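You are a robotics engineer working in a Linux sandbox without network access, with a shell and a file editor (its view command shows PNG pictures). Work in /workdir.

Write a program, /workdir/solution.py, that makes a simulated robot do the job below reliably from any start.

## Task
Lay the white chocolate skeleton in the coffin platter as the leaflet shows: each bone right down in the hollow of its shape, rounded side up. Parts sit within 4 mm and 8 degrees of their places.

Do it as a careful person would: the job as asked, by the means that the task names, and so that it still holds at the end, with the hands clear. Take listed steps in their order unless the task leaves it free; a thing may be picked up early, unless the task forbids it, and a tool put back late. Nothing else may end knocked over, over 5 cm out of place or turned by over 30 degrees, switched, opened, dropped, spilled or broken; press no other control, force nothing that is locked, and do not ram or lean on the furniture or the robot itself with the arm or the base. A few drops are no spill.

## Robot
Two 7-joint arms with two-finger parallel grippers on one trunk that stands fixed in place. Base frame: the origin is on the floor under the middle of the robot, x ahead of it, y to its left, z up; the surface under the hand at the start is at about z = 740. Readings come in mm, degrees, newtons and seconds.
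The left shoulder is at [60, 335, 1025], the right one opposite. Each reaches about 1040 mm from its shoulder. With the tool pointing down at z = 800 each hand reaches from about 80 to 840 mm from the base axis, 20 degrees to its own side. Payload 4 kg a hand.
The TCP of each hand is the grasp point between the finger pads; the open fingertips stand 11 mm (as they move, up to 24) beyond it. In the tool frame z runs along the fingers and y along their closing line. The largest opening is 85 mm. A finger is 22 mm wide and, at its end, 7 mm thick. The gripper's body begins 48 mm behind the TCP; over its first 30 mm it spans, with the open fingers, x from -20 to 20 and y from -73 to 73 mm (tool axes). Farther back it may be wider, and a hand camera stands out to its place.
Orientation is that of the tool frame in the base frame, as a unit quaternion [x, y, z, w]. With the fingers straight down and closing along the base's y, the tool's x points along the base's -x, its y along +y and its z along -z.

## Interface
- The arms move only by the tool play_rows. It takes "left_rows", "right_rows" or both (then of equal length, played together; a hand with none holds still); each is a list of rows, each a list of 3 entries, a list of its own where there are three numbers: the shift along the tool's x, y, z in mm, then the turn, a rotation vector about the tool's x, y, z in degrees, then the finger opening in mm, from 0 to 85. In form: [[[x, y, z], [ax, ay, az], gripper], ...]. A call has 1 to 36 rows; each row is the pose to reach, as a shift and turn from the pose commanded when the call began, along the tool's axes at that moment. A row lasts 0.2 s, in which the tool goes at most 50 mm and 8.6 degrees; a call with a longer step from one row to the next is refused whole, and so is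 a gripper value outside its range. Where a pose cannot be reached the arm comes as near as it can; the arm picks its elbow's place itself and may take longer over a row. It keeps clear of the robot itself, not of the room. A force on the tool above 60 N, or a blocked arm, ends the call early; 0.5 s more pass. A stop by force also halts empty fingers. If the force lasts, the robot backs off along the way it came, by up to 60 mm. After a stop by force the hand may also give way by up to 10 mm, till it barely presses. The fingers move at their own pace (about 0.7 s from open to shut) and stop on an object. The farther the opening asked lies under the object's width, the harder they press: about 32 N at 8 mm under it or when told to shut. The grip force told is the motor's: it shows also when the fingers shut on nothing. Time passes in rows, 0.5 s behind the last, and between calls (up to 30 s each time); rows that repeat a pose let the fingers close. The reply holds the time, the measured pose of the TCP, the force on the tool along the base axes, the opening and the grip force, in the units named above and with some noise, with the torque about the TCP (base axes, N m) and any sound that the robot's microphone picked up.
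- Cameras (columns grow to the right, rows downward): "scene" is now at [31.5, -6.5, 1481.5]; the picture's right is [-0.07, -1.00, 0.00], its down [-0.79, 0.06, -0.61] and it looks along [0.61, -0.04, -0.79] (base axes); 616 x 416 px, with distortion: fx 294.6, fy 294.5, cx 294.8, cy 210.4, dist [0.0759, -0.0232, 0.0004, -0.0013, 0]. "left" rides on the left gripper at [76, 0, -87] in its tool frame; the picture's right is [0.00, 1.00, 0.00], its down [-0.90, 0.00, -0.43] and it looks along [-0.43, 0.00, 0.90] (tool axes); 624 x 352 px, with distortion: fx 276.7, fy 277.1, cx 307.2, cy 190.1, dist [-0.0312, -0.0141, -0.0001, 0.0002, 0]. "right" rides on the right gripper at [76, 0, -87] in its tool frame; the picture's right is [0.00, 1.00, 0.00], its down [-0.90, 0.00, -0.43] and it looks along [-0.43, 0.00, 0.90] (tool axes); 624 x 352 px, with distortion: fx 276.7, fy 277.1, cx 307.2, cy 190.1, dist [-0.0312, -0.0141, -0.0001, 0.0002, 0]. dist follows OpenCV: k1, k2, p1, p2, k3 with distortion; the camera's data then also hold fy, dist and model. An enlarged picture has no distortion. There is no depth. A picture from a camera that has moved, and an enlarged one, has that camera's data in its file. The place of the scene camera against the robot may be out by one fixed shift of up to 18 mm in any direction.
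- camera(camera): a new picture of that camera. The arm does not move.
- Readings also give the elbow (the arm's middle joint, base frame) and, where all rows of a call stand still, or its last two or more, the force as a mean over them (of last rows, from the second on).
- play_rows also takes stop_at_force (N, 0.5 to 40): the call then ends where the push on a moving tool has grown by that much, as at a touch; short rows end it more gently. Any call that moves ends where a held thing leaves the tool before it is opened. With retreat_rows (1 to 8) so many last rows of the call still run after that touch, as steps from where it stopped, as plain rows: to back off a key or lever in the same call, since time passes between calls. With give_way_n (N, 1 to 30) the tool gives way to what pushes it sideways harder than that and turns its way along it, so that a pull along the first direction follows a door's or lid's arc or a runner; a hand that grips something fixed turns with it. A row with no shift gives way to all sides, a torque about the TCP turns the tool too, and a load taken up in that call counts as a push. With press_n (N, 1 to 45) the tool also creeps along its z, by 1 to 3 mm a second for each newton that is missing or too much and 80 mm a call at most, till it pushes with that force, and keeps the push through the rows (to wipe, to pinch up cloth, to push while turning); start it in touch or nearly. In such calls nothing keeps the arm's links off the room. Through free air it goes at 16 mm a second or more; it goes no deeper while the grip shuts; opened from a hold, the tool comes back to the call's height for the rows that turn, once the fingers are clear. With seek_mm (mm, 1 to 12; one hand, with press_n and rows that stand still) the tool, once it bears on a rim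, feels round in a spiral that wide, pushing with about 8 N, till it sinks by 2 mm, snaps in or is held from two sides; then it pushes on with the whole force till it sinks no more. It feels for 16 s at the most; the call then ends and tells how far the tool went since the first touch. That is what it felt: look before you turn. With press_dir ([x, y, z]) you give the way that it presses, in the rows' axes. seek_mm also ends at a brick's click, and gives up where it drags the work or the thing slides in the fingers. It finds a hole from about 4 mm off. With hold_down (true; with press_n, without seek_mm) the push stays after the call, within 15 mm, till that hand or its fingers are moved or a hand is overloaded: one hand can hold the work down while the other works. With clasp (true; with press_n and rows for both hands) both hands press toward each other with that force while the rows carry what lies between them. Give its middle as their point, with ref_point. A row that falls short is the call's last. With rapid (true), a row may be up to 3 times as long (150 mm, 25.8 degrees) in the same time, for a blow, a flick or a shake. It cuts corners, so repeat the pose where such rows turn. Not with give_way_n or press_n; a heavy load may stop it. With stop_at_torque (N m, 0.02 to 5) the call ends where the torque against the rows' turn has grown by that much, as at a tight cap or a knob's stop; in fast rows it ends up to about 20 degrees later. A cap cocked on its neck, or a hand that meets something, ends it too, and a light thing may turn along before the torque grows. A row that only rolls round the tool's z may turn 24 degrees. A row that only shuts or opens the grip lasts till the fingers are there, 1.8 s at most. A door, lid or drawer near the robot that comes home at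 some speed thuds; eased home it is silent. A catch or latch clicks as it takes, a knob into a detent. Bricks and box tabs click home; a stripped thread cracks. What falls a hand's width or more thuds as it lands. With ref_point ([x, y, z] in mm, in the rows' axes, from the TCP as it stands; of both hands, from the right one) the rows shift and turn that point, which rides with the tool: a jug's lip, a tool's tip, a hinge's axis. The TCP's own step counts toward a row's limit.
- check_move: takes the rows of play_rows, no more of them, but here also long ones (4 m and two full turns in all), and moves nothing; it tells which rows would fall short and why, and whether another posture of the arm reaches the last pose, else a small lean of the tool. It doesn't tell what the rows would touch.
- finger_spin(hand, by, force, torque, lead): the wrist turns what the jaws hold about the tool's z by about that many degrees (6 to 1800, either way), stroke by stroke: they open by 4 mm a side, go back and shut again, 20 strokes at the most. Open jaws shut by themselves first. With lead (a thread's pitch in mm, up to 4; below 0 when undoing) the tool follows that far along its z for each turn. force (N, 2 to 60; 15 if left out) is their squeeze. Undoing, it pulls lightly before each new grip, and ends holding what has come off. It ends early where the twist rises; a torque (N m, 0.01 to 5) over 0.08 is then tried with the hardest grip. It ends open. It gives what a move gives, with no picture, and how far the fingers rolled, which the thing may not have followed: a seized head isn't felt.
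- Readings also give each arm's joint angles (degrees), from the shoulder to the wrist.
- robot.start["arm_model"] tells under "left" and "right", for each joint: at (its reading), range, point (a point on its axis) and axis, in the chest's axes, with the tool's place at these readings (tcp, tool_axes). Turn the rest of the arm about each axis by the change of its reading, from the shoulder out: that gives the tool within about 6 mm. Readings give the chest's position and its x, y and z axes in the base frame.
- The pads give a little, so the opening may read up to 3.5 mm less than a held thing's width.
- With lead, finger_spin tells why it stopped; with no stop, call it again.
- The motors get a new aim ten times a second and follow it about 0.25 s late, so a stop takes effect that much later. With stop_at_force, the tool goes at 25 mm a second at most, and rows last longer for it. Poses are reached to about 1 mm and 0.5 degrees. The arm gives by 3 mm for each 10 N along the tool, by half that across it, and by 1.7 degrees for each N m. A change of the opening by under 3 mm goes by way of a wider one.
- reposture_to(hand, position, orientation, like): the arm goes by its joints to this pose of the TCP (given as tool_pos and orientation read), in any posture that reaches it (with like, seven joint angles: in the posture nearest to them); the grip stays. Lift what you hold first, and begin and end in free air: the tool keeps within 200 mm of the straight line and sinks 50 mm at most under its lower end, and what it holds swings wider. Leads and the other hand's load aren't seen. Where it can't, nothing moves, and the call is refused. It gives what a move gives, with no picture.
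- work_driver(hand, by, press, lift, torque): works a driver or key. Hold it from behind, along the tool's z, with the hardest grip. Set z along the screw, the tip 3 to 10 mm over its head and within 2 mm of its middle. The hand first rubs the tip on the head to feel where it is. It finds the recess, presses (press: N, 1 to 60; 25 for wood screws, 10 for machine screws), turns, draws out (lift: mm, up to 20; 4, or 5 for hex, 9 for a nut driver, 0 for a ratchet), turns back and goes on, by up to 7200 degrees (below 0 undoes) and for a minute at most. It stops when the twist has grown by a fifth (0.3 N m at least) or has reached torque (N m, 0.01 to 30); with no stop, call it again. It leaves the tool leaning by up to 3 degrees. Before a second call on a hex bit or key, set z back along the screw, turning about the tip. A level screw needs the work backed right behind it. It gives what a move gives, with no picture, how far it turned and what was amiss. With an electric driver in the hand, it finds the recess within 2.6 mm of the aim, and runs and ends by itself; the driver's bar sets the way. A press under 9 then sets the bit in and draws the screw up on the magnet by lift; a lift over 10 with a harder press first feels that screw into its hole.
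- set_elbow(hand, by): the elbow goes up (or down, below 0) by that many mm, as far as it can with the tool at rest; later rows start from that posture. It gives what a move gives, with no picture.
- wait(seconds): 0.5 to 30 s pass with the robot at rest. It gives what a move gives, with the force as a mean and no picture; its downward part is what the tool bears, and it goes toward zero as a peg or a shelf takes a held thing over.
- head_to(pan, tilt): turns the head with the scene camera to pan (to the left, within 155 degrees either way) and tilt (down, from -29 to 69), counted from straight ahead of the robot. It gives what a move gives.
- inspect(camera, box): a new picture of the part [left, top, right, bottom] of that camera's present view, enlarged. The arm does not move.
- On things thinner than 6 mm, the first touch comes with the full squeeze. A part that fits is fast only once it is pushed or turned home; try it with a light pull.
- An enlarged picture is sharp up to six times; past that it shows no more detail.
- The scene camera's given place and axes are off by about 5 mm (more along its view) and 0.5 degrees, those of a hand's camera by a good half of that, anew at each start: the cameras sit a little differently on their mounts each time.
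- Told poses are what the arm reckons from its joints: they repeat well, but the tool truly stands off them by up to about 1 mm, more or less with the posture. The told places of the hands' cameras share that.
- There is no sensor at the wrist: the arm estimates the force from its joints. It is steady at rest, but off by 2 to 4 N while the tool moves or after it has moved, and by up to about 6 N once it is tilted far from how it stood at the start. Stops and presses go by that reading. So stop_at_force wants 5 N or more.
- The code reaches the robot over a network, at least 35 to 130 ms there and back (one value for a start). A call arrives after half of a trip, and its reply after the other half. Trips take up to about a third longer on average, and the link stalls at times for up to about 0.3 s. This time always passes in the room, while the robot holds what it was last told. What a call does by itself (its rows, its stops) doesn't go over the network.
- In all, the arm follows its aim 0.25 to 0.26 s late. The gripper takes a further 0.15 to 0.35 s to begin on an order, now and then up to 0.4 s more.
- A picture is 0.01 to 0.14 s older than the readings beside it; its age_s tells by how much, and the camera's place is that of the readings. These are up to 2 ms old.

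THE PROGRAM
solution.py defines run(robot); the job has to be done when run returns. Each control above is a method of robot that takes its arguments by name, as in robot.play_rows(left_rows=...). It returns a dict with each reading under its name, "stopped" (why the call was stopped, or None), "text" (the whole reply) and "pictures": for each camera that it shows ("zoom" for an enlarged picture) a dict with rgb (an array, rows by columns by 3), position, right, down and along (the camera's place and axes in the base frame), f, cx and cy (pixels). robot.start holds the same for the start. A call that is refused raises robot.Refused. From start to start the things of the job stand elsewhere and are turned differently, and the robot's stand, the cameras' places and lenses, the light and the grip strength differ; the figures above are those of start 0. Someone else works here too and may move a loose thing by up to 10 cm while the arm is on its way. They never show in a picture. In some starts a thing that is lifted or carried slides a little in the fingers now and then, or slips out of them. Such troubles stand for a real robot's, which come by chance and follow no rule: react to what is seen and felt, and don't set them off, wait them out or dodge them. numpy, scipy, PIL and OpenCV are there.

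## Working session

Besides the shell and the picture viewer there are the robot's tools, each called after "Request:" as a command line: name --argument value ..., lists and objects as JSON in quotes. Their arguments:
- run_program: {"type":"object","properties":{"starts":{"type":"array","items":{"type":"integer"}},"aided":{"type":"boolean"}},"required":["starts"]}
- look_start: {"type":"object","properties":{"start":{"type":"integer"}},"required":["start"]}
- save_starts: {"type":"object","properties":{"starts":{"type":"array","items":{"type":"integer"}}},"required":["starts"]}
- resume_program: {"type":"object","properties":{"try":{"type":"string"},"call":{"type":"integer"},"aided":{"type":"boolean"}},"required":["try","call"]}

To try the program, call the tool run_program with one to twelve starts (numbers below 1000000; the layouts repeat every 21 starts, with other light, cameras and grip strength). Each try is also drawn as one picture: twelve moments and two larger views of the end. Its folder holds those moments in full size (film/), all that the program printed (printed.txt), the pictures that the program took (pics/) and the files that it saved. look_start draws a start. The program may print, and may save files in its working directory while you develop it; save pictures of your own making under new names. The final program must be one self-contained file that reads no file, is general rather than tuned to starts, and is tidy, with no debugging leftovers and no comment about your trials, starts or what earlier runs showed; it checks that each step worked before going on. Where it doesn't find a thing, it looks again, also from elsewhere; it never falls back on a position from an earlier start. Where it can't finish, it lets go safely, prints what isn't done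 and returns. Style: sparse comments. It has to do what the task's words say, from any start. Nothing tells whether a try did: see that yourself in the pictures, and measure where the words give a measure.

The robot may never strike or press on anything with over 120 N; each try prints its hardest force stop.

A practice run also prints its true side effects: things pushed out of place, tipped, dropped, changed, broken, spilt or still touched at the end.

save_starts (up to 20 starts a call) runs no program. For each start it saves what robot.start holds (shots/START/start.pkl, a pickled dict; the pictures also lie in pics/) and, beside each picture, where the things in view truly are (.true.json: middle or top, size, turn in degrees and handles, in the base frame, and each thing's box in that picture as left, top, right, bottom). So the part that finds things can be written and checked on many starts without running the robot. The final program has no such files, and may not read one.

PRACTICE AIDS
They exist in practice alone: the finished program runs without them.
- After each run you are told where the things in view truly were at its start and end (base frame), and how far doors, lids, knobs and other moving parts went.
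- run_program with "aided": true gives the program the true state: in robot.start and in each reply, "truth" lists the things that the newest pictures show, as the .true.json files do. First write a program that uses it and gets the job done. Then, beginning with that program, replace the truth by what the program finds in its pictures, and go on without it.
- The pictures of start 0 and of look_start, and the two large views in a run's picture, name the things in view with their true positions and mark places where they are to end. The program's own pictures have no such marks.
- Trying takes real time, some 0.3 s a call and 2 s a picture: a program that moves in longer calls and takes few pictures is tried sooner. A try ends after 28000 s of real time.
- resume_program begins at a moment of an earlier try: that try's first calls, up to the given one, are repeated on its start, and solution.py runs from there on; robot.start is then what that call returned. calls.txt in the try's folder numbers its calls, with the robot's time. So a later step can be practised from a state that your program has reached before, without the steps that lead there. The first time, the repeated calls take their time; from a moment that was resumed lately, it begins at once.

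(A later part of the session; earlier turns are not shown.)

```bash
cd /workdir && ls -la . src && cat build.sh devlog.py
```

```text
.:
total 53972
drwxr-xr-x  7 agent agent     4096 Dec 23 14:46 .
drwxr-xr-x 22 root  root      4096 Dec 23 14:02 ..
-rwxr-xr-x  1 agent agent      350 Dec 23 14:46 build.sh
-rw-r--r--  1 agent agent    49294 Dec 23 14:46 core.py
-rw-r--r--  1 agent agent     2208 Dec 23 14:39 dev.py
-rw-r--r--  1 agent agent     1471 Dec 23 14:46 devlog.py
-rw-r--r--  1 agent agent     3241 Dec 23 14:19 explib.py
-rw-r--r--  1 agent agent 55077997 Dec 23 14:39 fits006.pkl
-rw-r--r--  1 agent agent      579 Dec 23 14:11 mont.py
drwxr-xr-x  2 agent agent     4096 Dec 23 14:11 pics
drwxr-xr-x 10 agent agent     4096 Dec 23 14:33 runs
drwxr-xr-x 23 agent agent     4096 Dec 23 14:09 shots
-rw-r--r--  1 agent agent    49312 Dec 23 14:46 solution.py
drwxr-xr-x  2 agent agent     4096 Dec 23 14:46 src
drwxr-xr-x  3 agent agent     4096 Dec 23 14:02 start0
-rw-r--r--  1 agent agent     1012 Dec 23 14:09 summ.py
-rw-r--r--  1 agent agent      920 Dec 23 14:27 t1.py
-rw-r--r--  1 agent agent     1428 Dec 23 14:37 t2.py
-rw-r--r--  1 agent agent     1776 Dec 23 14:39 t3.py
-rw-r--r--  1 agent agent     1611 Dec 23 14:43 t4.py
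-rw-r--r--  1 agent agent      962 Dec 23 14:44 t5.py
-rw-r--r--  1 agent agent     2039 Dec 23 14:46 t6.py

src:
total 68
drwxr-xr-x 2 agent agent 4096 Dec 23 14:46 .
drwxr-xr-x 7 agent agent 4096 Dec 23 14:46 ..
-rw-r--r-- 1 agent agent 1897 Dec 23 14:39 a_base.py
-rw-r--r-- 1 agent agent 9643 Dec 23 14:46 b_shapes.py
-rw-r--r-- 1 agent agent 7438 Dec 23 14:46 c_vision.py
-rw-r--r-- 1 agent agent 6497 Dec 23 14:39 d_search.py
-rw-r--r-- 1 agent agent 6070 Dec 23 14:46 e_survey.py
-rw-r--r-- 1 agent agent 7523 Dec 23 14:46 f_arm.py
-rw-r--r-- 1 agent agent 8755 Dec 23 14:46 g_plan.py
#!/bin/bash
# build.sh        -> development solution.py (logs to dbg.txt, views.pkl) and core.py
# build.sh final  -> clean solution.py
cd /workdir; cat src/[a-h]_*.py devlog.py > core.py
if [ "$1" = final ]; then cat src/[a-h]_*.py | grep -v '# DEV$' > solution.py
else (cat core.py; echo '_log["on"] = True'; cat "$@" /dev/null) > solution.py; fi


import pickle as _pickle
import time as _time
np.set_printoptions(precision=2, suppress=True, linewidth=250)
_log = {"file": None, "views": [], "t0": _time.time(), "on": False}


def note(*a):
    if _log["on"]:
        _log["file"] = _log["file"] or open("dbg.txt", "w")
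        print(f"{_time.time() - _log['t0']:.0f}", *[round(float(x), 2) if isinstance(x, (float, np.floating)) else x for x in a], file=_log["file"], flush=True)


def keep(view):
    view.number = len(_log["views"])
    _log["views"].append(view.number)
    if _log["on"]:
        with open("views.pkl", "ab") as f:
            _pickle.dump(("view", {k: v for k, v in vars(view).items() if k != "log"}), f)


def keep_fit(tag, fit, views, **more):
    rivals = [g for g in getattr(fit, "rivals", []) if g.model is not fit.model or min(apart(fit.frame, g.frame @ t)[1] for t in g.model.twins) > 40]
    note("FIT", tag, [v.number for v in views], getattr(fit.model, "name", "flat"), fit.frame[:3, 3], "yaw", bearing(fit.frame[:3, 0]), "tilt", angle(fit.frame[:3, 2], Z),
         "score", fit.score, fit.count, "share", fit.share, *(("2nd", best_of(rivals).score) if rivals else ()), *[x for kv in more.items() for x in kv])
    if _log["on"]:
        with open("views.pkl", "ab") as f:
            _pickle.dump(("fit", dict(tag=tag, name=getattr(fit.model, "name", "platter" if fit.model is PLATTER else "board"), frame=fit.frame, views=[v.number for v in views], share=fit.share, more=more)), f)
```

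```bash
cd /workdir && cat src/a_base.py src/b_shapes.py
```

```text
"""Lays the white chocolate skeleton in the coffin platter. Units: mm, degrees, newtons."""
import functools
import itertools

import cv2
import numpy as np
from scipy import ndimage, sparse
from scipy.optimize import least_squares
from scipy.spatial.transform import Rotation

X, Y, Z = np.eye(3)


# ---------------------------------------------------------------- poses

def unit(v):
    return v / np.maximum(np.linalg.norm(v, axis=-1, keepdims=True), 1e-9)


def turn(vector):
    return cv2.Rodrigues(np.radians(np.asarray(vector, float)))[0]


def turn_of(matrix):
    return Rotation.from_matrix(matrix[:3, :3]).as_rotvec(degrees=True)


def swing(a, b):
    """Rotation vector of the shortest turn from direction a to direction b."""
    axis = np.cross(a, b)
    return unit(axis) * np.degrees(np.arctan2(np.linalg.norm(axis), a @ b))


def pose(rotation=np.eye(3), position=(0, 0, 0)):
    result = np.eye(4)
    result[:3, :3], result[:3, 3] = rotation, position
    return result


def inverse(frame):
    return pose(frame[:3, :3].T, -frame[:3, :3].T @ frame[:3, 3])


def apply(frame, points):
    return points @ frame[:3, :3].T + frame[:3, 3]


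def shifted(frame, shift):
    return pose(frame[:3, :3], frame[:3, 3] + shift)


def nudged(frame, step):
    return pose(turn(step[3:]) @ frame[:3, :3], frame[:3, 3] + step[:3])


def difference(a, b):
    """The shift and turn, in base axes, that take b to a."""
    return np.r_[a[:3, 3] - b[:3, 3], turn_of(a[:3, :3] @ b[:3, :3].T)]


def apart(a, b):
    step = difference(a, b)
    return np.linalg.norm(step[:3]), np.linalg.norm(step[3:])


def bearing(v):
    return np.degrees(np.arctan2(v[1], v[0]))


def angle(a, b):
    return np.degrees(np.arccos(np.clip(unit(a) @ unit(b), -1, 1)))


def wrap(degrees):
    return (degrees + 180) % 360 - 180


def lifted(xy, z):
    return np.column_stack([xy, np.full(len(xy), z)])


# ---------------------------------------------------------------- shapes of the kit

HALF = 8.0  # half a bone's thickness; a bone's frame is at its middle, z through the rounded side
PROFILE = [(-8, 1.15), (-6, 0), (5.5, 0), (6.45, 0.2), (7.25, 0.8), (7.8, 1.65), (8, 2.7)]  # height, inset
PLATTER_HEIGHT, HOLLOW_DEPTH, HOLLOW_PLAY, BOARD_HEIGHT = 14.0, 5.0, 1.1, 12.0
PLATTER_OUTLINE = np.array([(-183, 42), (-183, -42), (-100, -88), (183, -54), (183, 54), (-100, 88)], float)
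BOARD_OUTLINE = np.array([(-390, -165), (390, -165), (390, 165), (-390, 165)], float)
LEAFLET_OUTLINE = np.array([(0, -211), (300, -211), (300, 211), (0, 211)], float)
LEAFLET_LEAN = turn(-60 * Y)
OUTLINE, MARK, CREASE, RIM, BORDER, WOOD = range(6)  # kinds of edge


def mirrored(points):
    return list(points) + [(p[0], -p[1], *p[2:]) for p in points if p[1]]


def rounded(circles, grow=0.0):
    """Anticlockwise polygon round a set of circles (x, y, radius)."""
    circles = np.array(circles, float)
    around = np.linspace(0, 2 * np.pi, 48 if circles[:, 2].max() > 9 else 24, endpoint=False)
    ways = np.column_stack([np.cos(around), np.sin(around)])
    outer = circles[np.argmax(ways @ circles[:, :2].T + circles[:, 2], axis=1)]
    return outer[:, :2] + (outer[:, 2:] + grow) * ways


def sides(polygon):
    along = np.roll(polygon, -1, axis=0) - polygon
    length = np.maximum(np.hypot(along[:, 0], along[:, 1]), 1e-9)
    return length, along[:, 1::-1] * [1, -1] / length[:, None]


def outside(polygon, points):
    """How far points lie outside a convex polygon (below 0: inside)."""
    normals = sides(polygon)[1]
    return (points[..., :2] @ normals.T - (polygon[:, :2] * normals).sum(1)).max(-1)


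def boundary(polygons, spacing):
    """Points and outward normals round a union of convex polygons; further columns ride along."""
    points, normals = [], []
    for polygon in polygons:
        length, normal = sides(polygon)
        ends = np.cumsum(length)
        count = max(4, round(ends[-1] / spacing))
        at = (np.arange(count) + 0.5) * ends[-1] / count
        side = np.searchsorted(ends, at)
        rest = ((ends[side] - at) / length[side])[:, None]
        point = rest * polygon[side] + (1 - rest) * polygon[(side + 1) % len(polygon)]
        free = np.ones(count, bool)
        for other in polygons:
            if other is not polygon:
                free &= outside(other, point) > -0.01 * spacing
        points.append(point[free])
        normals.append(normal[side][free])
    return np.vstack(points), np.vstack(normals)


def stroke(a, b, half_width=0.95):
    a, b = np.array(a, float), np.array(b, float)
    side = unit(b - a)[::-1] * [1, -1] * half_width
    return np.array([a + side, b + side, b - side, a - side])


def flat_edges(polygons, z, spacing):
    points, normals = boundary(polygons, spacing)
    return lifted(points, z), lifted(normals[:, ::-1] * [-1, 1], 0)


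def seen_flat(points, tangents, to_camera, kind, from_below=False):
    """Edges as a camera sees them: model points, normals in the picture, kinds."""
    q, t = apply(to_camera, points), tangents @ to_camera[:3, :3].T
    along = unit(t[:, :2] - q[:, :2] * t[:, 2:] / q[:, 2:])
    return points, along[:, ::-1] * ([1, -1] if from_below else [-1, 1]), np.full(len(points), kind)


def joined(parts):
    return [np.concatenate(column) for column in zip(*parts)]


class Shape:
    def __init__(self, name, pieces, grips, lines=(), dots=(), reversible=False):
        self.name, self.pieces, self.reversible = name, pieces, reversible
        self.grips = grips  # closing axis, x of the grip's middle, width, half the length of wall it holds, cost
        self.twins = [np.eye(4), pose(turn(180 * Z))][:1 + reversible]
        self.solids = [np.vstack([lifted(rounded(piece, -inset), z) for z, inset in PROFILE]) for piece in pieces]
        self.corners = np.vstack(self.solids)
        self.radius = np.linalg.norm(self.corners, axis=1).max()
        self.crease = flat_edges(self.outline(-PROFILE[0][1]), -HALF, 1.2)
        marks = [stroke(a, b) for line in lines for a, b in zip(line, line[1:])] + [rounded([dot]) for dot in dots]
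        self.marks = flat_edges(marks, HALF + 0.3, 1.6) if marks else None
        wall = boundary(self.outline(), 3.0)[0]
        self.skin = np.vstack([lifted(wall, z) for z in (-6, 0, 6.5)])

    def outline(self, grow=0.0):
        return [rounded(piece, grow) for piece in self.pieces]

    def edges(self, to_camera, spacing=1.2):
        hulls = []
        for solid in self.solids:
            q = apply(to_camera, solid)
            flat = q[:, :2] * (to_camera[2, 3] / q[:, 2:])
            order = cv2.convexHull((flat - flat[0]).astype(np.float32), returnPoints=False)[:, 0]
            hulls.append(np.hstack([flat[order], solid[order]]))
        points, normals = boundary(hulls, spacing)
        parts = [(points[:, 2:], normals, np.full(len(points), OUTLINE))]
        eye = inverse(to_camera)[:3, 3]
        if self.marks and unit(eye - HALF * Z)[2] > 0.25:
            parts.append(seen_flat(*self.marks, to_camera, MARK))
        if unit(eye + HALF * Z)[2] < -0.15:
            crease = seen_flat(*self.crease, to_camera, CREASE, from_below=True)
            q = apply(to_camera, crease[0])
            flat = q[:, :2] * (to_camera[2, 3] / q[:, 2:])
            inner = np.min([outside(hull, flat) for hull in hulls], axis=0) < -0.6
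            parts.append([column[inner] for column in crease])
        return joined(parts)

    def lowest(self, frame):
        return apply(frame, self.corners)[:, 2].min()


def knobs(x, radius):
    return [[(x, 0.8 * radius, radius)], [(x, -0.8 * radius, radius)]]


def long_bone(name, length, shaft, knob, lines=()):
    end = length / 2 - knob
    pieces = [[(3.3 - end, 0, shaft / 2), (end - 3.3, 0, shaft / 2)]] + knobs(end, knob) + knobs(-end, knob)
    return Shape(name, pieces, [(Y, 0, shaft, 9, 0), (X, 0, length, 3.7, 12)], lines, reversible=True)


SKULL = Shape("skull", [[(-3.5, 0, 22)], mirrored([(10, 8, 5), (20.5, 8, 5)])],
              [(Y, -3.5, 44, 0, 3), (X, 0, 51, 2, 0)],
              [[(14, y), (20.5, y)] for y in (-5, 0, 5)] + [[(16.5, -8), (17.5, 0), (16.5, 8)]],
              mirrored([(-3.5, 9, 5.2), (7, 0, 2.1)]))
RIBS = Shape("rib cage", [mirrored([(-14, 10.2, 11), (4.5, 13, 13), (17, 7, 8)])],
             [(Y, 4.5, 52, 0, 8), (X, 0, 50, 7, 0)],
             [[(x, 3.5 * s), (x + 0.5, 11 * s), (x + 4, y * s)]
              for x, y in ((-18, 17), (-9, 20), (0, 21), (9, 18)) for s in (-1, 1)])
PELVIS = Shape("pelvis", [[(-2, 12, 13)], [(-2, -12, 13)], mirrored([(-5, 6, 6), (9, 6, 6)])],
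               [(Y, -2, 50, 0, 6), (X, 0, 30, 10, 0)], dots=mirrored([(0, 12, 3.7)]))
SPINE = Shape("spine", [[(x, 0, 7.5)] for x in (-9, 0, 9)], [(Y, 0, 15, 9, 0), (X, 0, 33, 0, 12)],
              [[(x, -3.4), (x, 3.4)] for x in (-4.5, 4.5)], reversible=True)
UPPER_ARM = long_bone("upper arm bone", 44, 11, 4.6)
FOREARM = Shape("forearm", [[(-26.3, 0, 5.5), (14, 0, 5.5)], [(14, 0, 6.3), (24, 0, 10)]] + knobs(-29.6, 4.4),
                [(Y, -4, 11, 9, 0), (X, 0, 68, 0, 12)],
                [[(21.2, 0), (30.2, 0)], [(21.2, 3.2), (28.8, 4.6)], [(21.2, -3.2), (28.8, -4.6)]])
THIGH = long_bone("thigh bone", 64, 12, 5.6)
SHIN = long_bone("shin bone", 54, 12, 4.8, [[(-14, 0), (14, 0)]])
FOOT = Shape("foot", [[(-9, 0, 6), (5.5, 0, 9.5)]], [(X, 0, 30, 0, 0), (Y, 5.5, 19, 0, 3)],
             [[(4.5, 0), (11, 0)], [(4.5, 2.6), (11, 3.6)], [(4.5, -2.6), (11, -3.6)]])
SHAPES = [SKULL, RIBS, PELVIS, SPINE, UPPER_ARM, FOREARM, THIGH, SHIN, FOOT]


class Hollow:
    def __init__(self, step, shape, x, y, yaw=0):
        self.step, self.shape = step, shape
        self.seat = pose(turn(Z * yaw), (x, y, HALF - HOLLOW_DEPTH))  # the platter's frame is on its top face
        points, tangents = flat_edges(shape.outline(HOLLOW_PLAY), HOLLOW_DEPTH - HALF, 2.0)
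        self.rim = apply(self.seat, points), tangents @ self.seat[:3, :3].T


# The first number is the step of the leaflet.
HOLLOWS = [Hollow(2, RIBS, -86, 0), Hollow(2, SKULL, -142.5, 0), Hollow(3, PELVIS, -2, 0), Hollow(3, SPINE, -39.5, 0)]
HOLLOWS += [Hollow(step, shape, x, side * y, side * yaw)
            for step, shape, x, y, yaw in [(4, UPPER_ARM, -84, 53, 0), (4, FOREARM, -22, 55, 0), (5, THIGH, 51, 19, 0),
                                           (5, SHIN, 116, 19, 0), (6, FOOT, 159, 22.5, 90)] for side in (1, -1)]


class Flat:
    """A model whose edges all lie in its top face."""

    def __init__(self, parts):
        self.parts = parts

    def edges(self, to_camera):
        return joined([seen_flat(*part, to_camera, kind) for kind, part in self.parts.items()])


PLATTER = Flat({RIM: joined([hollow.rim for hollow in HOLLOWS]), BORDER: flat_edges([PLATTER_OUTLINE], 0, 3.0)})
BOARD = Flat({WOOD: flat_edges([BOARD_OUTLINE], 0, 5.0)})


def fingertip(opening):
    """How far the fingertips stand beyond the TCP; the fingers swing on links."""
    return np.sqrt(57.15 ** 2 - (opening / 2 - 5.5) ** 2) - 32.75


def finger_boxes(opening):
    """Both fingers as boxes (low corner, high corner) in the tool frame, from the tips back."""
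    gap, tip = opening / 2, fingertip(opening)
    finger = [((-11, gap, tip - 6), (11, gap + 7, tip)),
              ((-11, gap, tip - 18), (11, gap + 12, tip - 6)),
              ((-11, gap, tip - 42), (11, gap + 14, tip - 18)),
              ((-19, gap + 2, -80), (19, max(gap + 34, 64), tip - 42))]
    boxes = []
    for low, high in finger:
        boxes += [(low, high), ((low[0], -high[1], low[2]), (high[0], -low[1], high[2]))]
    return np.array(boxes, float)
```

```bash
cd /workdir && cat src/c_vision.py src/d_search.py
```

```text
# ---------------------------------------------------------------- pictures

class View:
    """An undistorted picture and the pose of its camera."""

    def __init__(self, picture, correction=np.eye(4), tool=None, opening=None):
        axes = np.array([picture["right"], picture["down"], picture["along"]], float).T
        self.told = pose(Rotation.from_matrix(axes).as_matrix(), picture["position"])
        self.frame = self.told @ correction
        self.focal, self.centre = picture["f"], np.array([picture["cx"], picture["cy"]]) - 0.5
        self.tool, self.opening = tool, opening
        self.rgb = np.asarray(picture["rgb"], np.uint8)
        self.size = np.array(self.rgb.shape[1::-1])
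        self.log = np.log(cv2.GaussianBlur(self.rgb.astype(np.float32), (0, 0), 0.7) + 15)
        self.eye = self.frame[:3, 3]

    def project(self, points):
        q = (points - self.eye) @ self.frame[:3, :3]
        return self.centre + self.focal * q[..., :2] / np.maximum(q[..., 2:], 1)

    def on_level(self, pixels, z):
        rays = lifted((pixels - self.centre) / self.focal, 1) @ self.frame[:3, :3].T
        return self.eye + rays * (z - self.eye[2]) / rays[:, 2:]

    def sample(self, pixels):
        return cv2.remap(self.log, pixels.astype(np.float32), None, cv2.INTER_LINEAR, borderMode=cv2.BORDER_REPLICATE)

    def shows(self, points, covers=()):
        """Which points are in the picture, not behind a finger and not behind one of the convex covers."""
        pixels = self.project(points)
        shown = ((pixels > 3) & (pixels < self.size - 4)).all(-1)
        if self.tool is not None:
            to_tool = inverse(self.tool)
            eye = apply(to_tool, self.eye)
            rays = apply(to_tool, points) - eye + 1e-9
            for low, high in finger_boxes(self.opening):
                a, b = (low - [1, 0.3, 1] - eye) / rays, (high + [1, 0.3, 1] - eye) / rays
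                shown &= np.minimum(a, b).max(-1) > np.minimum(np.maximum(a, b).min(-1), 1)
        for cover in covers:
            hull = cv2.convexHull(self.project(cover).astype(np.float32))[:, 0]
            shown &= outside(hull.astype(float), pixels) > 1.5
        return shown


def channels(log):
    """Blue, warmth and purpleness of logarithmic colours: they show the bones, the board and the platter."""
    red, green, blue = np.moveaxis(log, -1, 0)
    return blue, red - blue, 0.35 * red + 0.65 * blue - green


def edge_strength(slope, kinds):
    """How much a colour slope, taken outward, looks like each kind of edge."""
    blue, warm, purple = channels(slope)
    light = slope.mean(-1)
    looks = {OUTLINE: np.hypot(np.where(blue < 0, blue, 0.4 * blue), 1.5 * warm),
             MARK: 0.25 * light,
             CREASE: np.maximum(-light, 0.6 * light),
             RIM: 0.6 * np.maximum(light, 0) + 1.5 * np.maximum(purple, 0),
             BORDER: 1.5 * np.maximum(-purple, 0) + np.maximum(warm, 0),
             WOOD: -slope[..., 0]}
    return np.maximum(np.select([kinds[:, None] == kind for kind in looks], list(looks.values())), 0)


class Traces:
    """The picture along short lines across the edges that a model has at a given pose."""

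    def __init__(self, view, model, frame, reach, covers=(), floor=None):
        points, normals, kinds = model.edges(inverse(view.frame) @ frame)
        world = apply(frame, points)
        keep = view.shows(world, covers)
        if floor is not None:
            keep &= world[:, 2] > floor
        self.view, self.points, self.normals, self.kinds = view, points[keep], normals[keep], kinds[keep]
        self.count = len(self.points)
        if not self.count:
            return
        self.pixels = view.project(world[keep])
        self.mm = np.median((world[keep] - view.eye) @ view.frame[:3, 2]) / view.focal
        step = max(0.7, 0.12 / self.mm)
        half = int(max(reach / self.mm, 6) / step)
        self.offsets = np.arange(-half, half + 1) * step
        across = np.arange(-half - 1, half + 2) * step
        lines = self.pixels[:, None] + across[None, :, None] * self.normals[:, None]
        beside = (self.normals[:, ::-1] * [1, -1])[:, None] * max(0.8, 0.35 / self.mm)
        colours = (view.sample(lines - beside) + view.sample(lines) + view.sample(lines + beside)) / 3
        strength = edge_strength((colours[:, 2:] - colours[:, :-2]) / (2 * step), self.kinds)
        shading = ndimage.grey_opening(strength, size=(1, int(8 / step) | 1))
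        power = (strength - 0.8 * shading) ** 2 + 0.004 ** 2
        self.odds = power / power.mean(1, keepdims=True)

    def equations(self, frame, spread):
        """Normal equations for the step that puts the model's edges on the nearest good edges."""
        view = self.view
        world = apply(frame, self.points)
        now = ((view.project(world) - self.pixels) * self.normals).sum(1)
        sigma = max(spread / self.mm, 1.0)
        away = self.offsets - now[:, None]
        bell = np.exp(-0.5 * (away / sigma) ** 2)
        chance = bell * self.odds ** 1.5
        total = chance.sum(1) + 1e-9
        miss = (chance * away).sum(1) / total
        scatter = (chance * away ** 2).sum(1) / total - miss ** 2
        support = total / (bell.sum(1) + 1e-3)
        weight = support / (support + 2) / (scatter + 0.3 * sigma ** 2 + miss ** 2) / 4
        q = (world - view.eye) @ view.frame[:3, :3]
        depth = -(self.normals * q[:, :2]).sum(1) / q[:, 2]
        pull = (np.column_stack([self.normals, depth]) * view.focal / q[:, 2:]) @ view.frame[:3, :3].T
        jacobian = np.hstack([pull, np.radians(np.cross(world - frame[:3, 3], pull))])
        return (jacobian.T * weight) @ jacobian, jacobian.T @ (weight * miss)

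    def evidence(self):
        near = np.exp(-0.5 * (self.offsets / max(0.35 / self.mm, 1.2)) ** 2)
        return np.log(np.clip((self.odds * near).max(1), 0.5, 6) / 2)


class Fit:
    """A model's pose, and how well the pictures bear it out."""

    def __init__(self, model, frame, views, information=None, **hidden):
        self.model, self.frame, self.information = model, frame, information
        traces = [Traces(view, model, frame, 3.0, **hidden) for view in views]
        evidence = np.concatenate([trace.evidence() for trace in traces if trace.count] + [[]])
        self.count, self.score = len(evidence), evidence.sum()
        self.share = (evidence > 0).mean() if self.count else 0.0


def stiffness(shift, rotation, axes=np.eye(3)):
    """Information matrix of a pose that is known to within these spreads along the given axes."""
    both = np.kron(np.eye(2), axes)
    return both @ np.diag(1 / np.r_[np.ones(3) * shift, np.ones(3) * rotation] ** 2) @ both.T


def align(model, frame, views, prior, spreads=(1.5, 0.7, 0.3), anchor=None, **hidden):
    anchor = frame if anchor is None else anchor
    information = prior
    for spread in spreads:
        traces = [Traces(view, model, frame, max(3.0, 3 * spread), **hidden) for view in views]
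        for factor in (1.0, 0.85, 0.7):
            information, gradient = prior.copy(), prior @ difference(anchor, frame)
            for trace in traces:
                if trace.count:
                    more, pull = trace.equations(frame, spread * factor)
                    information, gradient = information + more, gradient + 1.3 * pull
            frame = nudged(frame, np.linalg.solve(information, gradient))
    return Fit(model, frame, views, information, **hidden)


# ---------------------------------------------------------------- recognising a bone

CELL, WAYS, SPAN, SLIDE = 1.5, 16, 25, 7  # mm to a cell, edge directions, half a template and search range in cells


def way_of(normals, spin=0.0):
    return np.round((np.arctan2(normals[:, 1], normals[:, 0]) + spin) * WAYS / (2 * np.pi)).astype(int) % WAYS


class Patch:
    """Coarse maps of bright-to-dark edges, one for each direction, square on to the line of sight to a point."""

    def __init__(self, view, point):
        self.distance = np.linalg.norm(point - view.eye)
        axes = view.frame[:3, :3]
        self.frame = pose(turn(swing(axes[:, 2], unit(point - view.eye))) @ axes, view.eye)
        cells = 2 * (SPAN + SLIDE) + 1
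        ticks = (np.arange(4 * cells) - (4 * cells - 1) / 2) * CELL / 4
        points = apply(self.frame, np.dstack([*np.meshgrid(ticks, ticks), np.full((4 * cells,) * 2, self.distance)]))
        blue = cv2.GaussianBlur(view.sample(view.project(points))[..., 2], (0, 0), 0.8)
        down, right = np.gradient(-blue, CELL / 4)
        size = np.hypot(right, down) + 1e-6
        strength = size ** 2 / (size ** 2 + 0.09 ** 2)
        shown = view.shows(points[2::4, 2::4])
        maps = []
        for way in np.arange(WAYS) * 2 * np.pi / WAYS:
            response = strength * np.maximum((right * np.cos(way) + down * np.sin(way)) / size, 0) ** 4
            response = response.reshape(cells, 4, cells, 4).max((1, 3))
            maps.append(np.where(shown, np.maximum(response, 0.7 * ndimage.maximum_filter(response, 3)), 0.3))
        self.maps = np.array(maps, np.float32) - 0.35

    def match(self, shape, frame, shifts):
        points, normals, kinds = shape.edges(inverse(self.frame) @ frame, 2.4)
        q = apply(inverse(self.frame), apply(frame, points) + shifts[:, None])
        cell = np.round(q[..., :2] / q[..., 2:] * self.distance / CELL).astype(int) + SPAN + SLIDE
        cell = cell.clip(0, self.maps.shape[1] - 1)
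        return self.maps[way_of(normals, np.pi * (kinds == MARK)), cell[..., 1], cell[..., 0]].sum(1)


class Templates:
    """A shape's edges as seen from all sides and at all spins."""

    def __init__(self, shape):
        spins = np.linspace(0, 2 * np.pi, int(2.2 * shape.radius), endpoint=False)
        spun = Rotation.from_rotvec(spins[:, None] * Z).as_matrix()
        rotations, columns, side = [], [], 2 * SPAN + 1
        for polar, count in zip((0, 20, 40, 62, 90, 118, 140, 160, 180), (1, 6, 12, 12, 16, 12, 12, 6, 1)):
            for azimuth in np.arange(0, 180 if shape.reversible else 360, 360 / count):
                rotation = turn(Y * (180 - polar)) @ turn(Z * azimuth)
                points, normals, kinds = (column[::2] for column in shape.edges(pose(rotation, 300 * Z)))
                cell = np.round((spun @ rotation @ points.T)[:, :2] / CELL).astype(int) + SPAN
                way = way_of(normals, np.pi * (kinds == MARK) + spins[:, None])
                columns.extend(((way * side + cell[:, 1]) * side + cell[:, 0]).astype(np.int32))
                rotations.extend(spun @ rotation)
        counts = np.array([len(column) for column in columns])
        self.rotations = np.array(rotations)
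        self.table = sparse.csr_matrix((np.repeat(counts ** -0.6, counts).astype(np.float32), np.concatenate(columns),
                                        np.r_[0, np.cumsum(counts)]), (len(counts), WAYS * side * side))


templates_of = functools.cache(Templates)


def guesses(patch, shapes, count):
    """The best unlike poses of the shapes in a patch."""
    side = 2 * SLIDE + 1
    windows = np.lib.stride_tricks.sliding_window_view(patch.maps, (side, side), (1, 2)).reshape(-1, side * side)
    found = []
    for shape in shapes:
        templates = templates_of(shape)
        scores = templates.table @ windows
        best = scores.max(1)
        for rank in range(6):
            index = best.argmax()
            row, column = divmod(scores[index].argmax(), side)
            rotation = templates.rotations[index]
            place = ((column - SLIDE) * CELL, (row - SLIDE) * CELL, patch.distance)
            found.append((best[index] * (1 - 0.04 * rank), shape, patch.frame @ pose(rotation, place)))
            for twin in shape.twins:
                best[(templates.rotations * (rotation @ twin[:3, :3])).sum((1, 2)) > 2.45] = -9
    return [guess[1:] for guess in sorted(found, key=lambda guess: -guess[0])[:count]]


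def levelled(frame):
    """The pose turned so that its most upright axis is vertical, and the angle that this takes."""
    axis = np.abs(frame[2, :3]).argmax()
    step = swing(frame[:3, axis] * np.sign(frame[2, axis]), Z)
    return nudged(frame, np.r_[0, 0, 0, step]), np.linalg.norm(step)


def best_of(fits):
    return max(fits, key=lambda fit: fit.score)


def recognise(views, point, shapes=SHAPES, **hidden):
    """The bone near a point, and its pose. A single view leaves its height near that of the point."""
    patches = [Patch(view, point) for view in views]
    loose = stiffness((10, 10, 10 if len(views) > 1 else 2), 12)
    fits = []
    for shape, frame in guesses(patches[0], shapes, 14):
        if len(views) > 1:
            shifts = np.arange(-21, 21.1, 1.5)[:, None] * unit(frame[:3, 3] - views[0].eye)
            frame = shifted(frame, shifts[sum(patch.match(shape, frame, shifts) for patch in patches[1:]).argmax()])
        fits.append(align(shape, frame, views, loose, (1.5, 0.8, 0.4), **hidden))
    fits.sort(key=lambda fit: -fit.score)
    rivals = [fits[0]] + [fit for fit in fits if fit.model is not fits[0].model and fit.score > 0.5 * fits[0].score][:1]
    for fit in rivals:
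        level, lean = levelled(fit.frame)
        starts = [fit.frame @ pose(turn(180 * axis)) for axis in (0 * X, X, Y, Z)]
        if lean < 25:
            starts += [level @ pose(turn(X * roll) @ turn(Z * spin)) for roll in (0, 90, 180, 270)
                       for spin in (0, 180)[:3 - len(fit.model.twins)]]
        fits += [align(fit.model, start, views, loose, (1.0, 0.5, 0.3), **hidden) for start in starts]
    best = best_of(fits)
    best = best_of([best, align(best.model, best.frame, views, loose, (0.6, 0.4, 0.3, 0.25), **hidden)])
    level, lean = levelled(best.frame)
    if lean < 8:
        flat = align(best.model, level, views, loose + stiffness(99, (0.05, 0.05, 99)), (0.6, 0.3), **hidden)
        if flat.score > 0.93 * best.score:
            best = flat
    best.rivals = fits  # DEV
    return best
```

```bash
cd /workdir && cat src/e_survey.py src/f_arm.py
```

```text
# ---------------------------------------------------------------- finding things on the table

def sweep(view, channel, outline, start, span, yaws):
    """Level shift and turn of a flat outline that has the most of a colour just inside it, and that contrast."""
    points, normals = boundary([outline], sides(outline)[0].sum() / 64)
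    radius = np.linalg.norm(outline, axis=1).max()
    frame, contrast = start, 0.0
    for step in (16, 8, 4, 2):
        ticks = np.arange(-span, span + 1, step)
        shifts = lifted(np.array(list(itertools.product(ticks, ticks))), 0)
        band, yaw_step = normals * max(0.75 * step, 5), np.degrees(step / radius)
        trials = []
        for yaw in np.arange(-yaws, yaws + 1e-6, yaw_step):
            turned = nudged(frame, np.r_[0, 0, 0, 0, 0, yaw])
            inner, outer = (channels(view.sample(view.project(apply(turned, lifted(ring, 0)) + shifts[:, None])))[channel]
                            for ring in (points - band, points + band))
            scores = np.clip(inner - outer, -0.3, 0.3).mean(1) / 0.3
            trials.append((scores.max(), shifted(turned, shifts[scores.argmax()])))
        contrast, frame = max(trials, key=lambda trial: trial[0])
        span, yaws = 1.5 * step, 1.5 * yaw_step
    return frame, contrast


def purple_patches(view):
    """Pixels of each purple patch, the largest first."""
    purple = channels(view.log)[2]
    labels, count = ndimage.label(purple > np.median(purple) + 0.25)
    return sorted((np.argwhere(labels == label)[:, ::-1] for label in range(1, count + 1)), key=len, reverse=True)


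def find_platter(view, level):
    found = [sweep(view, 2, PLATTER_OUTLINE, pose(position=view.on_level(patch, level).mean(0)), 64, 180)
             for patch in purple_patches(view)[:3]]
    frame, contrast = max(found, key=lambda pair: pair[1], default=(None, 0))
    return frame if contrast > 0.65 else None


def find_board(view, platter):
    frame, contrast = sweep(view, 1, BOARD_OUTLINE, shifted(platter, -PLATTER_HEIGHT * Z), 224, 90)
    return frame if contrast > 0.55 else None


def find_leaflet(view, platter, table):
    prints = [patch for patch in purple_patches(view) if len(patch) > 5 and
              outside(PLATTER_OUTLINE, apply(inverse(platter), view.on_level(patch, platter[2, 3]))).min() > 20]
    if not prints:
        return None
    middle = view.on_level(np.median(np.vstack(prints), axis=0)[None], table + 130)[0]
    frame, contrast = sweep(view, 0, LEAFLET_OUTLINE, pose(LEAFLET_LEAN, middle - (75, 0, 130)), 176, 45)
    return frame if contrast > 0.45 else None


def pale_spots(view, board, margin):
    """For each spot near the board that is paler than its surroundings, its points at about a bone's height."""
    half = BOARD_OUTLINE.max(0) + margin
    xs, ys = np.meshgrid(np.arange(-half[0], half[0], 2.0), np.arange(-half[1], half[1], 2.0))
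    points = apply(board, np.dstack([xs, ys, np.full(xs.shape, 4.0)]))
    blue = view.sample(view.project(points))[..., 2]
    ground = cv2.medianBlur(np.clip((blue - 2.7) * 85, 0, 255).astype(np.uint8), 55) / 85 + 2.7
    ground = np.maximum(ground, ndimage.grey_opening(blue, size=(33, 33)))
    pale = ndimage.binary_closing((blue - ground > 0.18) & view.shows(points), iterations=2)
    labels, count = ndimage.label(ndimage.binary_opening(pale, np.ones((3, 3))))
    return [points[labels == label] for label in range(1, count + 1)]


def box_points(low, high, spacing):
    ticks = [np.linspace(a, b, int(np.ceil((b - a) / spacing)) + 1) for a, b in zip(low, high)]
    points = np.array(list(itertools.product(*ticks)))
    return points[(np.isclose(points, low) | np.isclose(points, high)).any(1)]


@functools.cache
def hand_points(opening):
    """Points all over the fingers, the gripper's body, the cameras and the wrist, in the tool frame."""
    body = [((-38, -45, -140), (38, 45, -70)), ((-46, -46, -300), (46, 46, -140)), ((-64, -22, -135), (-38, 22, -80)),
            ((58, -18, -112), (97, 18, -76)), ((40, -48, -180), (82, 48, -130))]
    spacings = [3.7, 3.7, 4.5, 4.5, 8, 8, 14, 14] + [26] * len(body)
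    return np.vstack([box_points(*box, spacing) for box, spacing in zip([*finger_boxes(opening), *body], spacings)])


class Ground:
    """All that a hand must keep clear of: upright prisms on the table, and the leaflet."""

    def __init__(self, table, board, platter, leaflet, bones):
        self.table, self.leaflet, self.prisms = table, leaflet, []
        self.add(apply(board, lifted(BOARD_OUTLINE, 0)), 1.5)
        self.add(apply(platter, lifted(PLATTER_OUTLINE, 0)), 1.5)
        for bone in bones:
            for solid in bone.shape.solids:
                self.add(apply(bone.frame, solid), 0.5 if bone.hollow else 2.5)
        self.circles = np.array([prism[0] for prism in self.prisms])

    def add(self, points, margin):
        middle = points[:, :2].mean(0)
        polygon = cv2.convexHull((points[:, :2] - middle).round(2).astype(np.float32))[:, 0] + middle
        normals = sides(polygon)[1]
        circle = *middle, np.linalg.norm(polygon - middle, axis=1).max() + margin
        self.prisms.append((circle, normals.T, (polygon * normals).sum(1) + margin, points[:, 2].max()))

    def heights(self, points):
        heights = np.full(len(points), self.table)
        middle = points[:, :2].mean(0)
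        radius = np.linalg.norm(points[:, :2] - middle, axis=1).max()
        for index in np.flatnonzero(np.linalg.norm(self.circles[:, :2] - middle, axis=1) < self.circles[:, 2] + radius):
            _, normals, limits, top = self.prisms[index]
            heights[(points[:, :2] @ normals < limits).all(1) & (heights < top)] = top
        return heights

    def clearance(self, points):
        if self.leaflet is not None:
            local = apply(inverse(self.leaflet), points)
            if (outside(LEAFLET_OUTLINE, local[local[:, 2] < 10]) < 12).any():
                return -np.inf
        low = points[points[:, 2] < max(self.table + 65, points[:, 2].min() + 1)]
        return (low[:, 2] - self.heights(low)).min()


# ---------------------------------------------------------------- arms

DOWN = np.diag([1.0, -1.0, -1.0])
TIP = 20 * Z  # about where a bone is held, in the tool frame


class Trouble(Exception):
    """A step did not work out."""


def tool_axes(yaw, lean=(0, 0, 0)):
    return turn(lean) @ turn(yaw * Z) @ DOWN


def yaw_and_lean(frame):
    lean = swing(-Z, frame[:3, 2])
    return bearing(turn(-lean) @ frame[:3, 0]), lean


def zoom_box(lens, camera, points):
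    """The box of a camera's plain picture that holds the points, in that picture's proportions."""
    q = apply(inverse(camera), points)
    flat = np.clip(q[:, :2] / np.maximum(q[:, 2:], 1), -1.2, 1.2)
    k1, k2 = lens.get("dist", (0, 0))[:2]
    squared = (flat ** 2).sum(1, keepdims=True)
    pixels = flat * (1 + k1 * squared + k2 * squared ** 2) * lens["f"] + (lens["cx"], lens["cy"])
    size = np.array(lens["rgb"].shape[1::-1])
    low, high = pixels.min(0).clip(0, size), pixels.max(0).clip(0, size)
    half = size / 2 * max(((high - low) / size).max(), 1 / 6)
    middle = np.clip((low + high) / 2, half, size - half)
    return np.r_[middle - half, middle + half].round().astype(int).tolist()


def ball(point, radius):
    return point + radius * unit(np.array([way for way in itertools.product((-1, 0, 1), repeat=3) if any(way)]))


class Arm:
    def __init__(self, robot, side):
        self.robot, self.side, self.sign = robot, side, 1 if side == "left" else -1
        self.reply = start = robot.start
        model = start["arm_model"][side]
        joints = np.array([model["point"][1], model["point"][3], model["point"][5], model["tcp"]])
        self.upper, self.fore, self.hand = np.linalg.norm(np.diff(joints, axis=0), axis=1)
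        self.shoulder = np.r_[model["point"][0][:2], joints[0, 2]] + start["chest position"]
        self.aim, self.opening = self.measured(), 85.0  # as commanded
        self.lens = start["pictures"][side]
        self.mount = pose(self.aim[:3, :3].T @ View(self.lens).told[:3, :3], (76, 0, -87))
        self.correction = np.eye(4)  # of the camera on its mount
        self.offset = np.zeros(3)  # of the tool as the pictures place it, against its readings
        self.home = pose(tool_axes(-40 * self.sign), self.shoulder + (270, 190 * self.sign, -25))

    def read(self, name):
        return np.array(self.reply[f"{self.side}_{name}"])

    def measured(self):
        return pose(Rotation.from_quat(self.read("orientation")).as_matrix(), self.read("tool_pos"))

    @property
    def tool(self):
        return shifted(self.aim, self.offset)

    def posture(self, frames):
        """Stretch, wrist bend, forearm twist, hand roll and elbow of tool poses, with the elbow on top."""
        x, y, z, position = np.moveaxis(frames[..., :3, :], -1, 0)
        span = position - self.hand * z - self.shoulder
        stretch = np.linalg.norm(span, axis=-1, keepdims=True)
        along = (self.upper ** 2 - self.fore ** 2 + stretch ** 2) / (2 * stretch)
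        hinge = unit(np.cross(Z, span))
        elbow = unit(span) * along + np.cross(unit(span), hinge) * np.sqrt(np.maximum(self.upper ** 2 - along ** 2, 0))
        forearm = unit(span - elbow)
        axis = unit(np.cross(forearm, z))
        bend, twist = (np.degrees(np.arccos(np.clip((a * b).sum(-1), -1, 1))) for a, b in ((forearm, z), (axis, hinge)))
        roll = np.degrees(np.arctan2((axis * x).sum(-1), -(axis * y).sum(-1)))
        return stretch[..., 0], bend, twist, roll, elbow + self.shoulder

    def strain(self, frames, slack=0):
        """0 for easy tool poses, more toward the joints' ends, and infinite where out of reach."""
        stretch, bend, twist, roll, _ = self.posture(frames)
        spare = np.array([(self.upper + self.fore - 10 - stretch) / 30, (stretch - 300) / 80, (110 - bend) / 15,
                          (bend - 18) / 15, (105 - twist) / 30, (166 - np.abs(roll)) / 25])
        return np.where((spare > -slack).all(0), 5 * (np.clip(1 - spare, 0, 1) ** 2).sum(0), np.inf)

    def path(self, start, goal, step=45):
        """Poses along a straight line, with the hand turning the way that its last joint allows."""
        (yaw, lean), (last_yaw, last_lean) = yaw_and_lean(start), yaw_and_lean(goal)
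        rolls = self.posture(np.array([start, goal]))[3]
        if apart(start, self.tool)[1] < 1:
            actual = -self.sign * self.read("joint angles")[6]
            rolls[0] = actual + wrap(rolls[0] - actual)
        spin = rolls[1] - rolls[0] + wrap(last_yaw - yaw - rolls[1] + rolls[0])
        first, last = apply(start, TIP), apply(goal, TIP)
        count = int(max(np.linalg.norm(last - first) / step, (abs(spin) + np.linalg.norm(last_lean - lean)) / 8.2)) + 1
        poses = []
        for part in np.arange(1, count + 1) / count:
            axes = tool_axes(yaw + part * spin, lean + part * (last_lean - lean))
            poses.append(pose(axes, first + part * (last - first) - axes @ TIP))
        return poses

    def play(self, poses, **options):
        """Moves through the poses; returns why it stopped early, if it did."""
        poses = [shifted(frame, -self.offset) for frame in poses]
        for first in range(0, len(poses), 36):
            part = poses[first:first + 36]
            steps = [inverse(self.aim) @ frame for frame in part]
            rows = [[step[:3, 3].round(3).tolist(), turn_of(step).round(3).tolist(), self.opening] for step in steps]
            self.reply = self.robot.play_rows(**{f"{self.side}_rows": rows}, **options)
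            error = difference(self.measured(), part[-1])
            note(self.side, "play", len(rows), part[-1][:3, 3], error, self.read("joint angles"), self.read("ft_force"), self.read("opening"), self.read("gripper_force"), self.reply["t"], self.reply["stopped"], [line for line in self.reply["text"].split("\n") if "sound" in line or "reach" in line])  # DEV
            if self.reply["stopped"]:
                self.aim = self.measured()
                return self.reply["stopped"]
            if np.linalg.norm(error[:3]) > 8 or np.linalg.norm(error[3:]) > 3:
                self.aim = self.measured()
                return "the arm fell short"
            self.aim = nudged(part[-1], (0.0 if options else 0.15) * error)
        return None

    def move(self, goal, step=45, **options):
        return self.play(self.path(self.tool, goal, step) + [goal], **options)

    def grip(self, opening):
        self.opening = float(np.clip(opening, 0, 85))
        self.play([self.tool] * 2)

    def raise_elbow(self):
        elbow = self.posture(self.aim)[4]
        span = unit(apply(self.aim, -self.hand * Z) - self.shoulder)
        if angle(np.cross(span, elbow - self.shoulder), np.cross(span, self.read("elbow") - self.shoulder)) > 45:
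            rise = elbow[2] - self.read("elbow")[2]
            if rise > 30:
                self.reply = self.robot.set_elbow(hand=self.side, by=float(min(0.85 * rise, 300)))
                note("elbow", rise, self.read("joint angles"), difference(self.measured(), self.aim), self.reply["t"])  # DEV

    def look(self, points):
        box = zoom_box(self.lens, self.tool @ self.mount @ self.correction, points)
        view = View(self.robot.inspect(camera=self.side, box=box)["pictures"]["zoom"], self.correction)
        view.tool, view.opening = view.told @ inverse(self.mount), float(self.read("opening"))
        self.offset = self.offset + 0.2 * (view.tool[:3, 3] - self.read("tool_pos") - self.offset)
        keep(view)  # DEV
        return view
```

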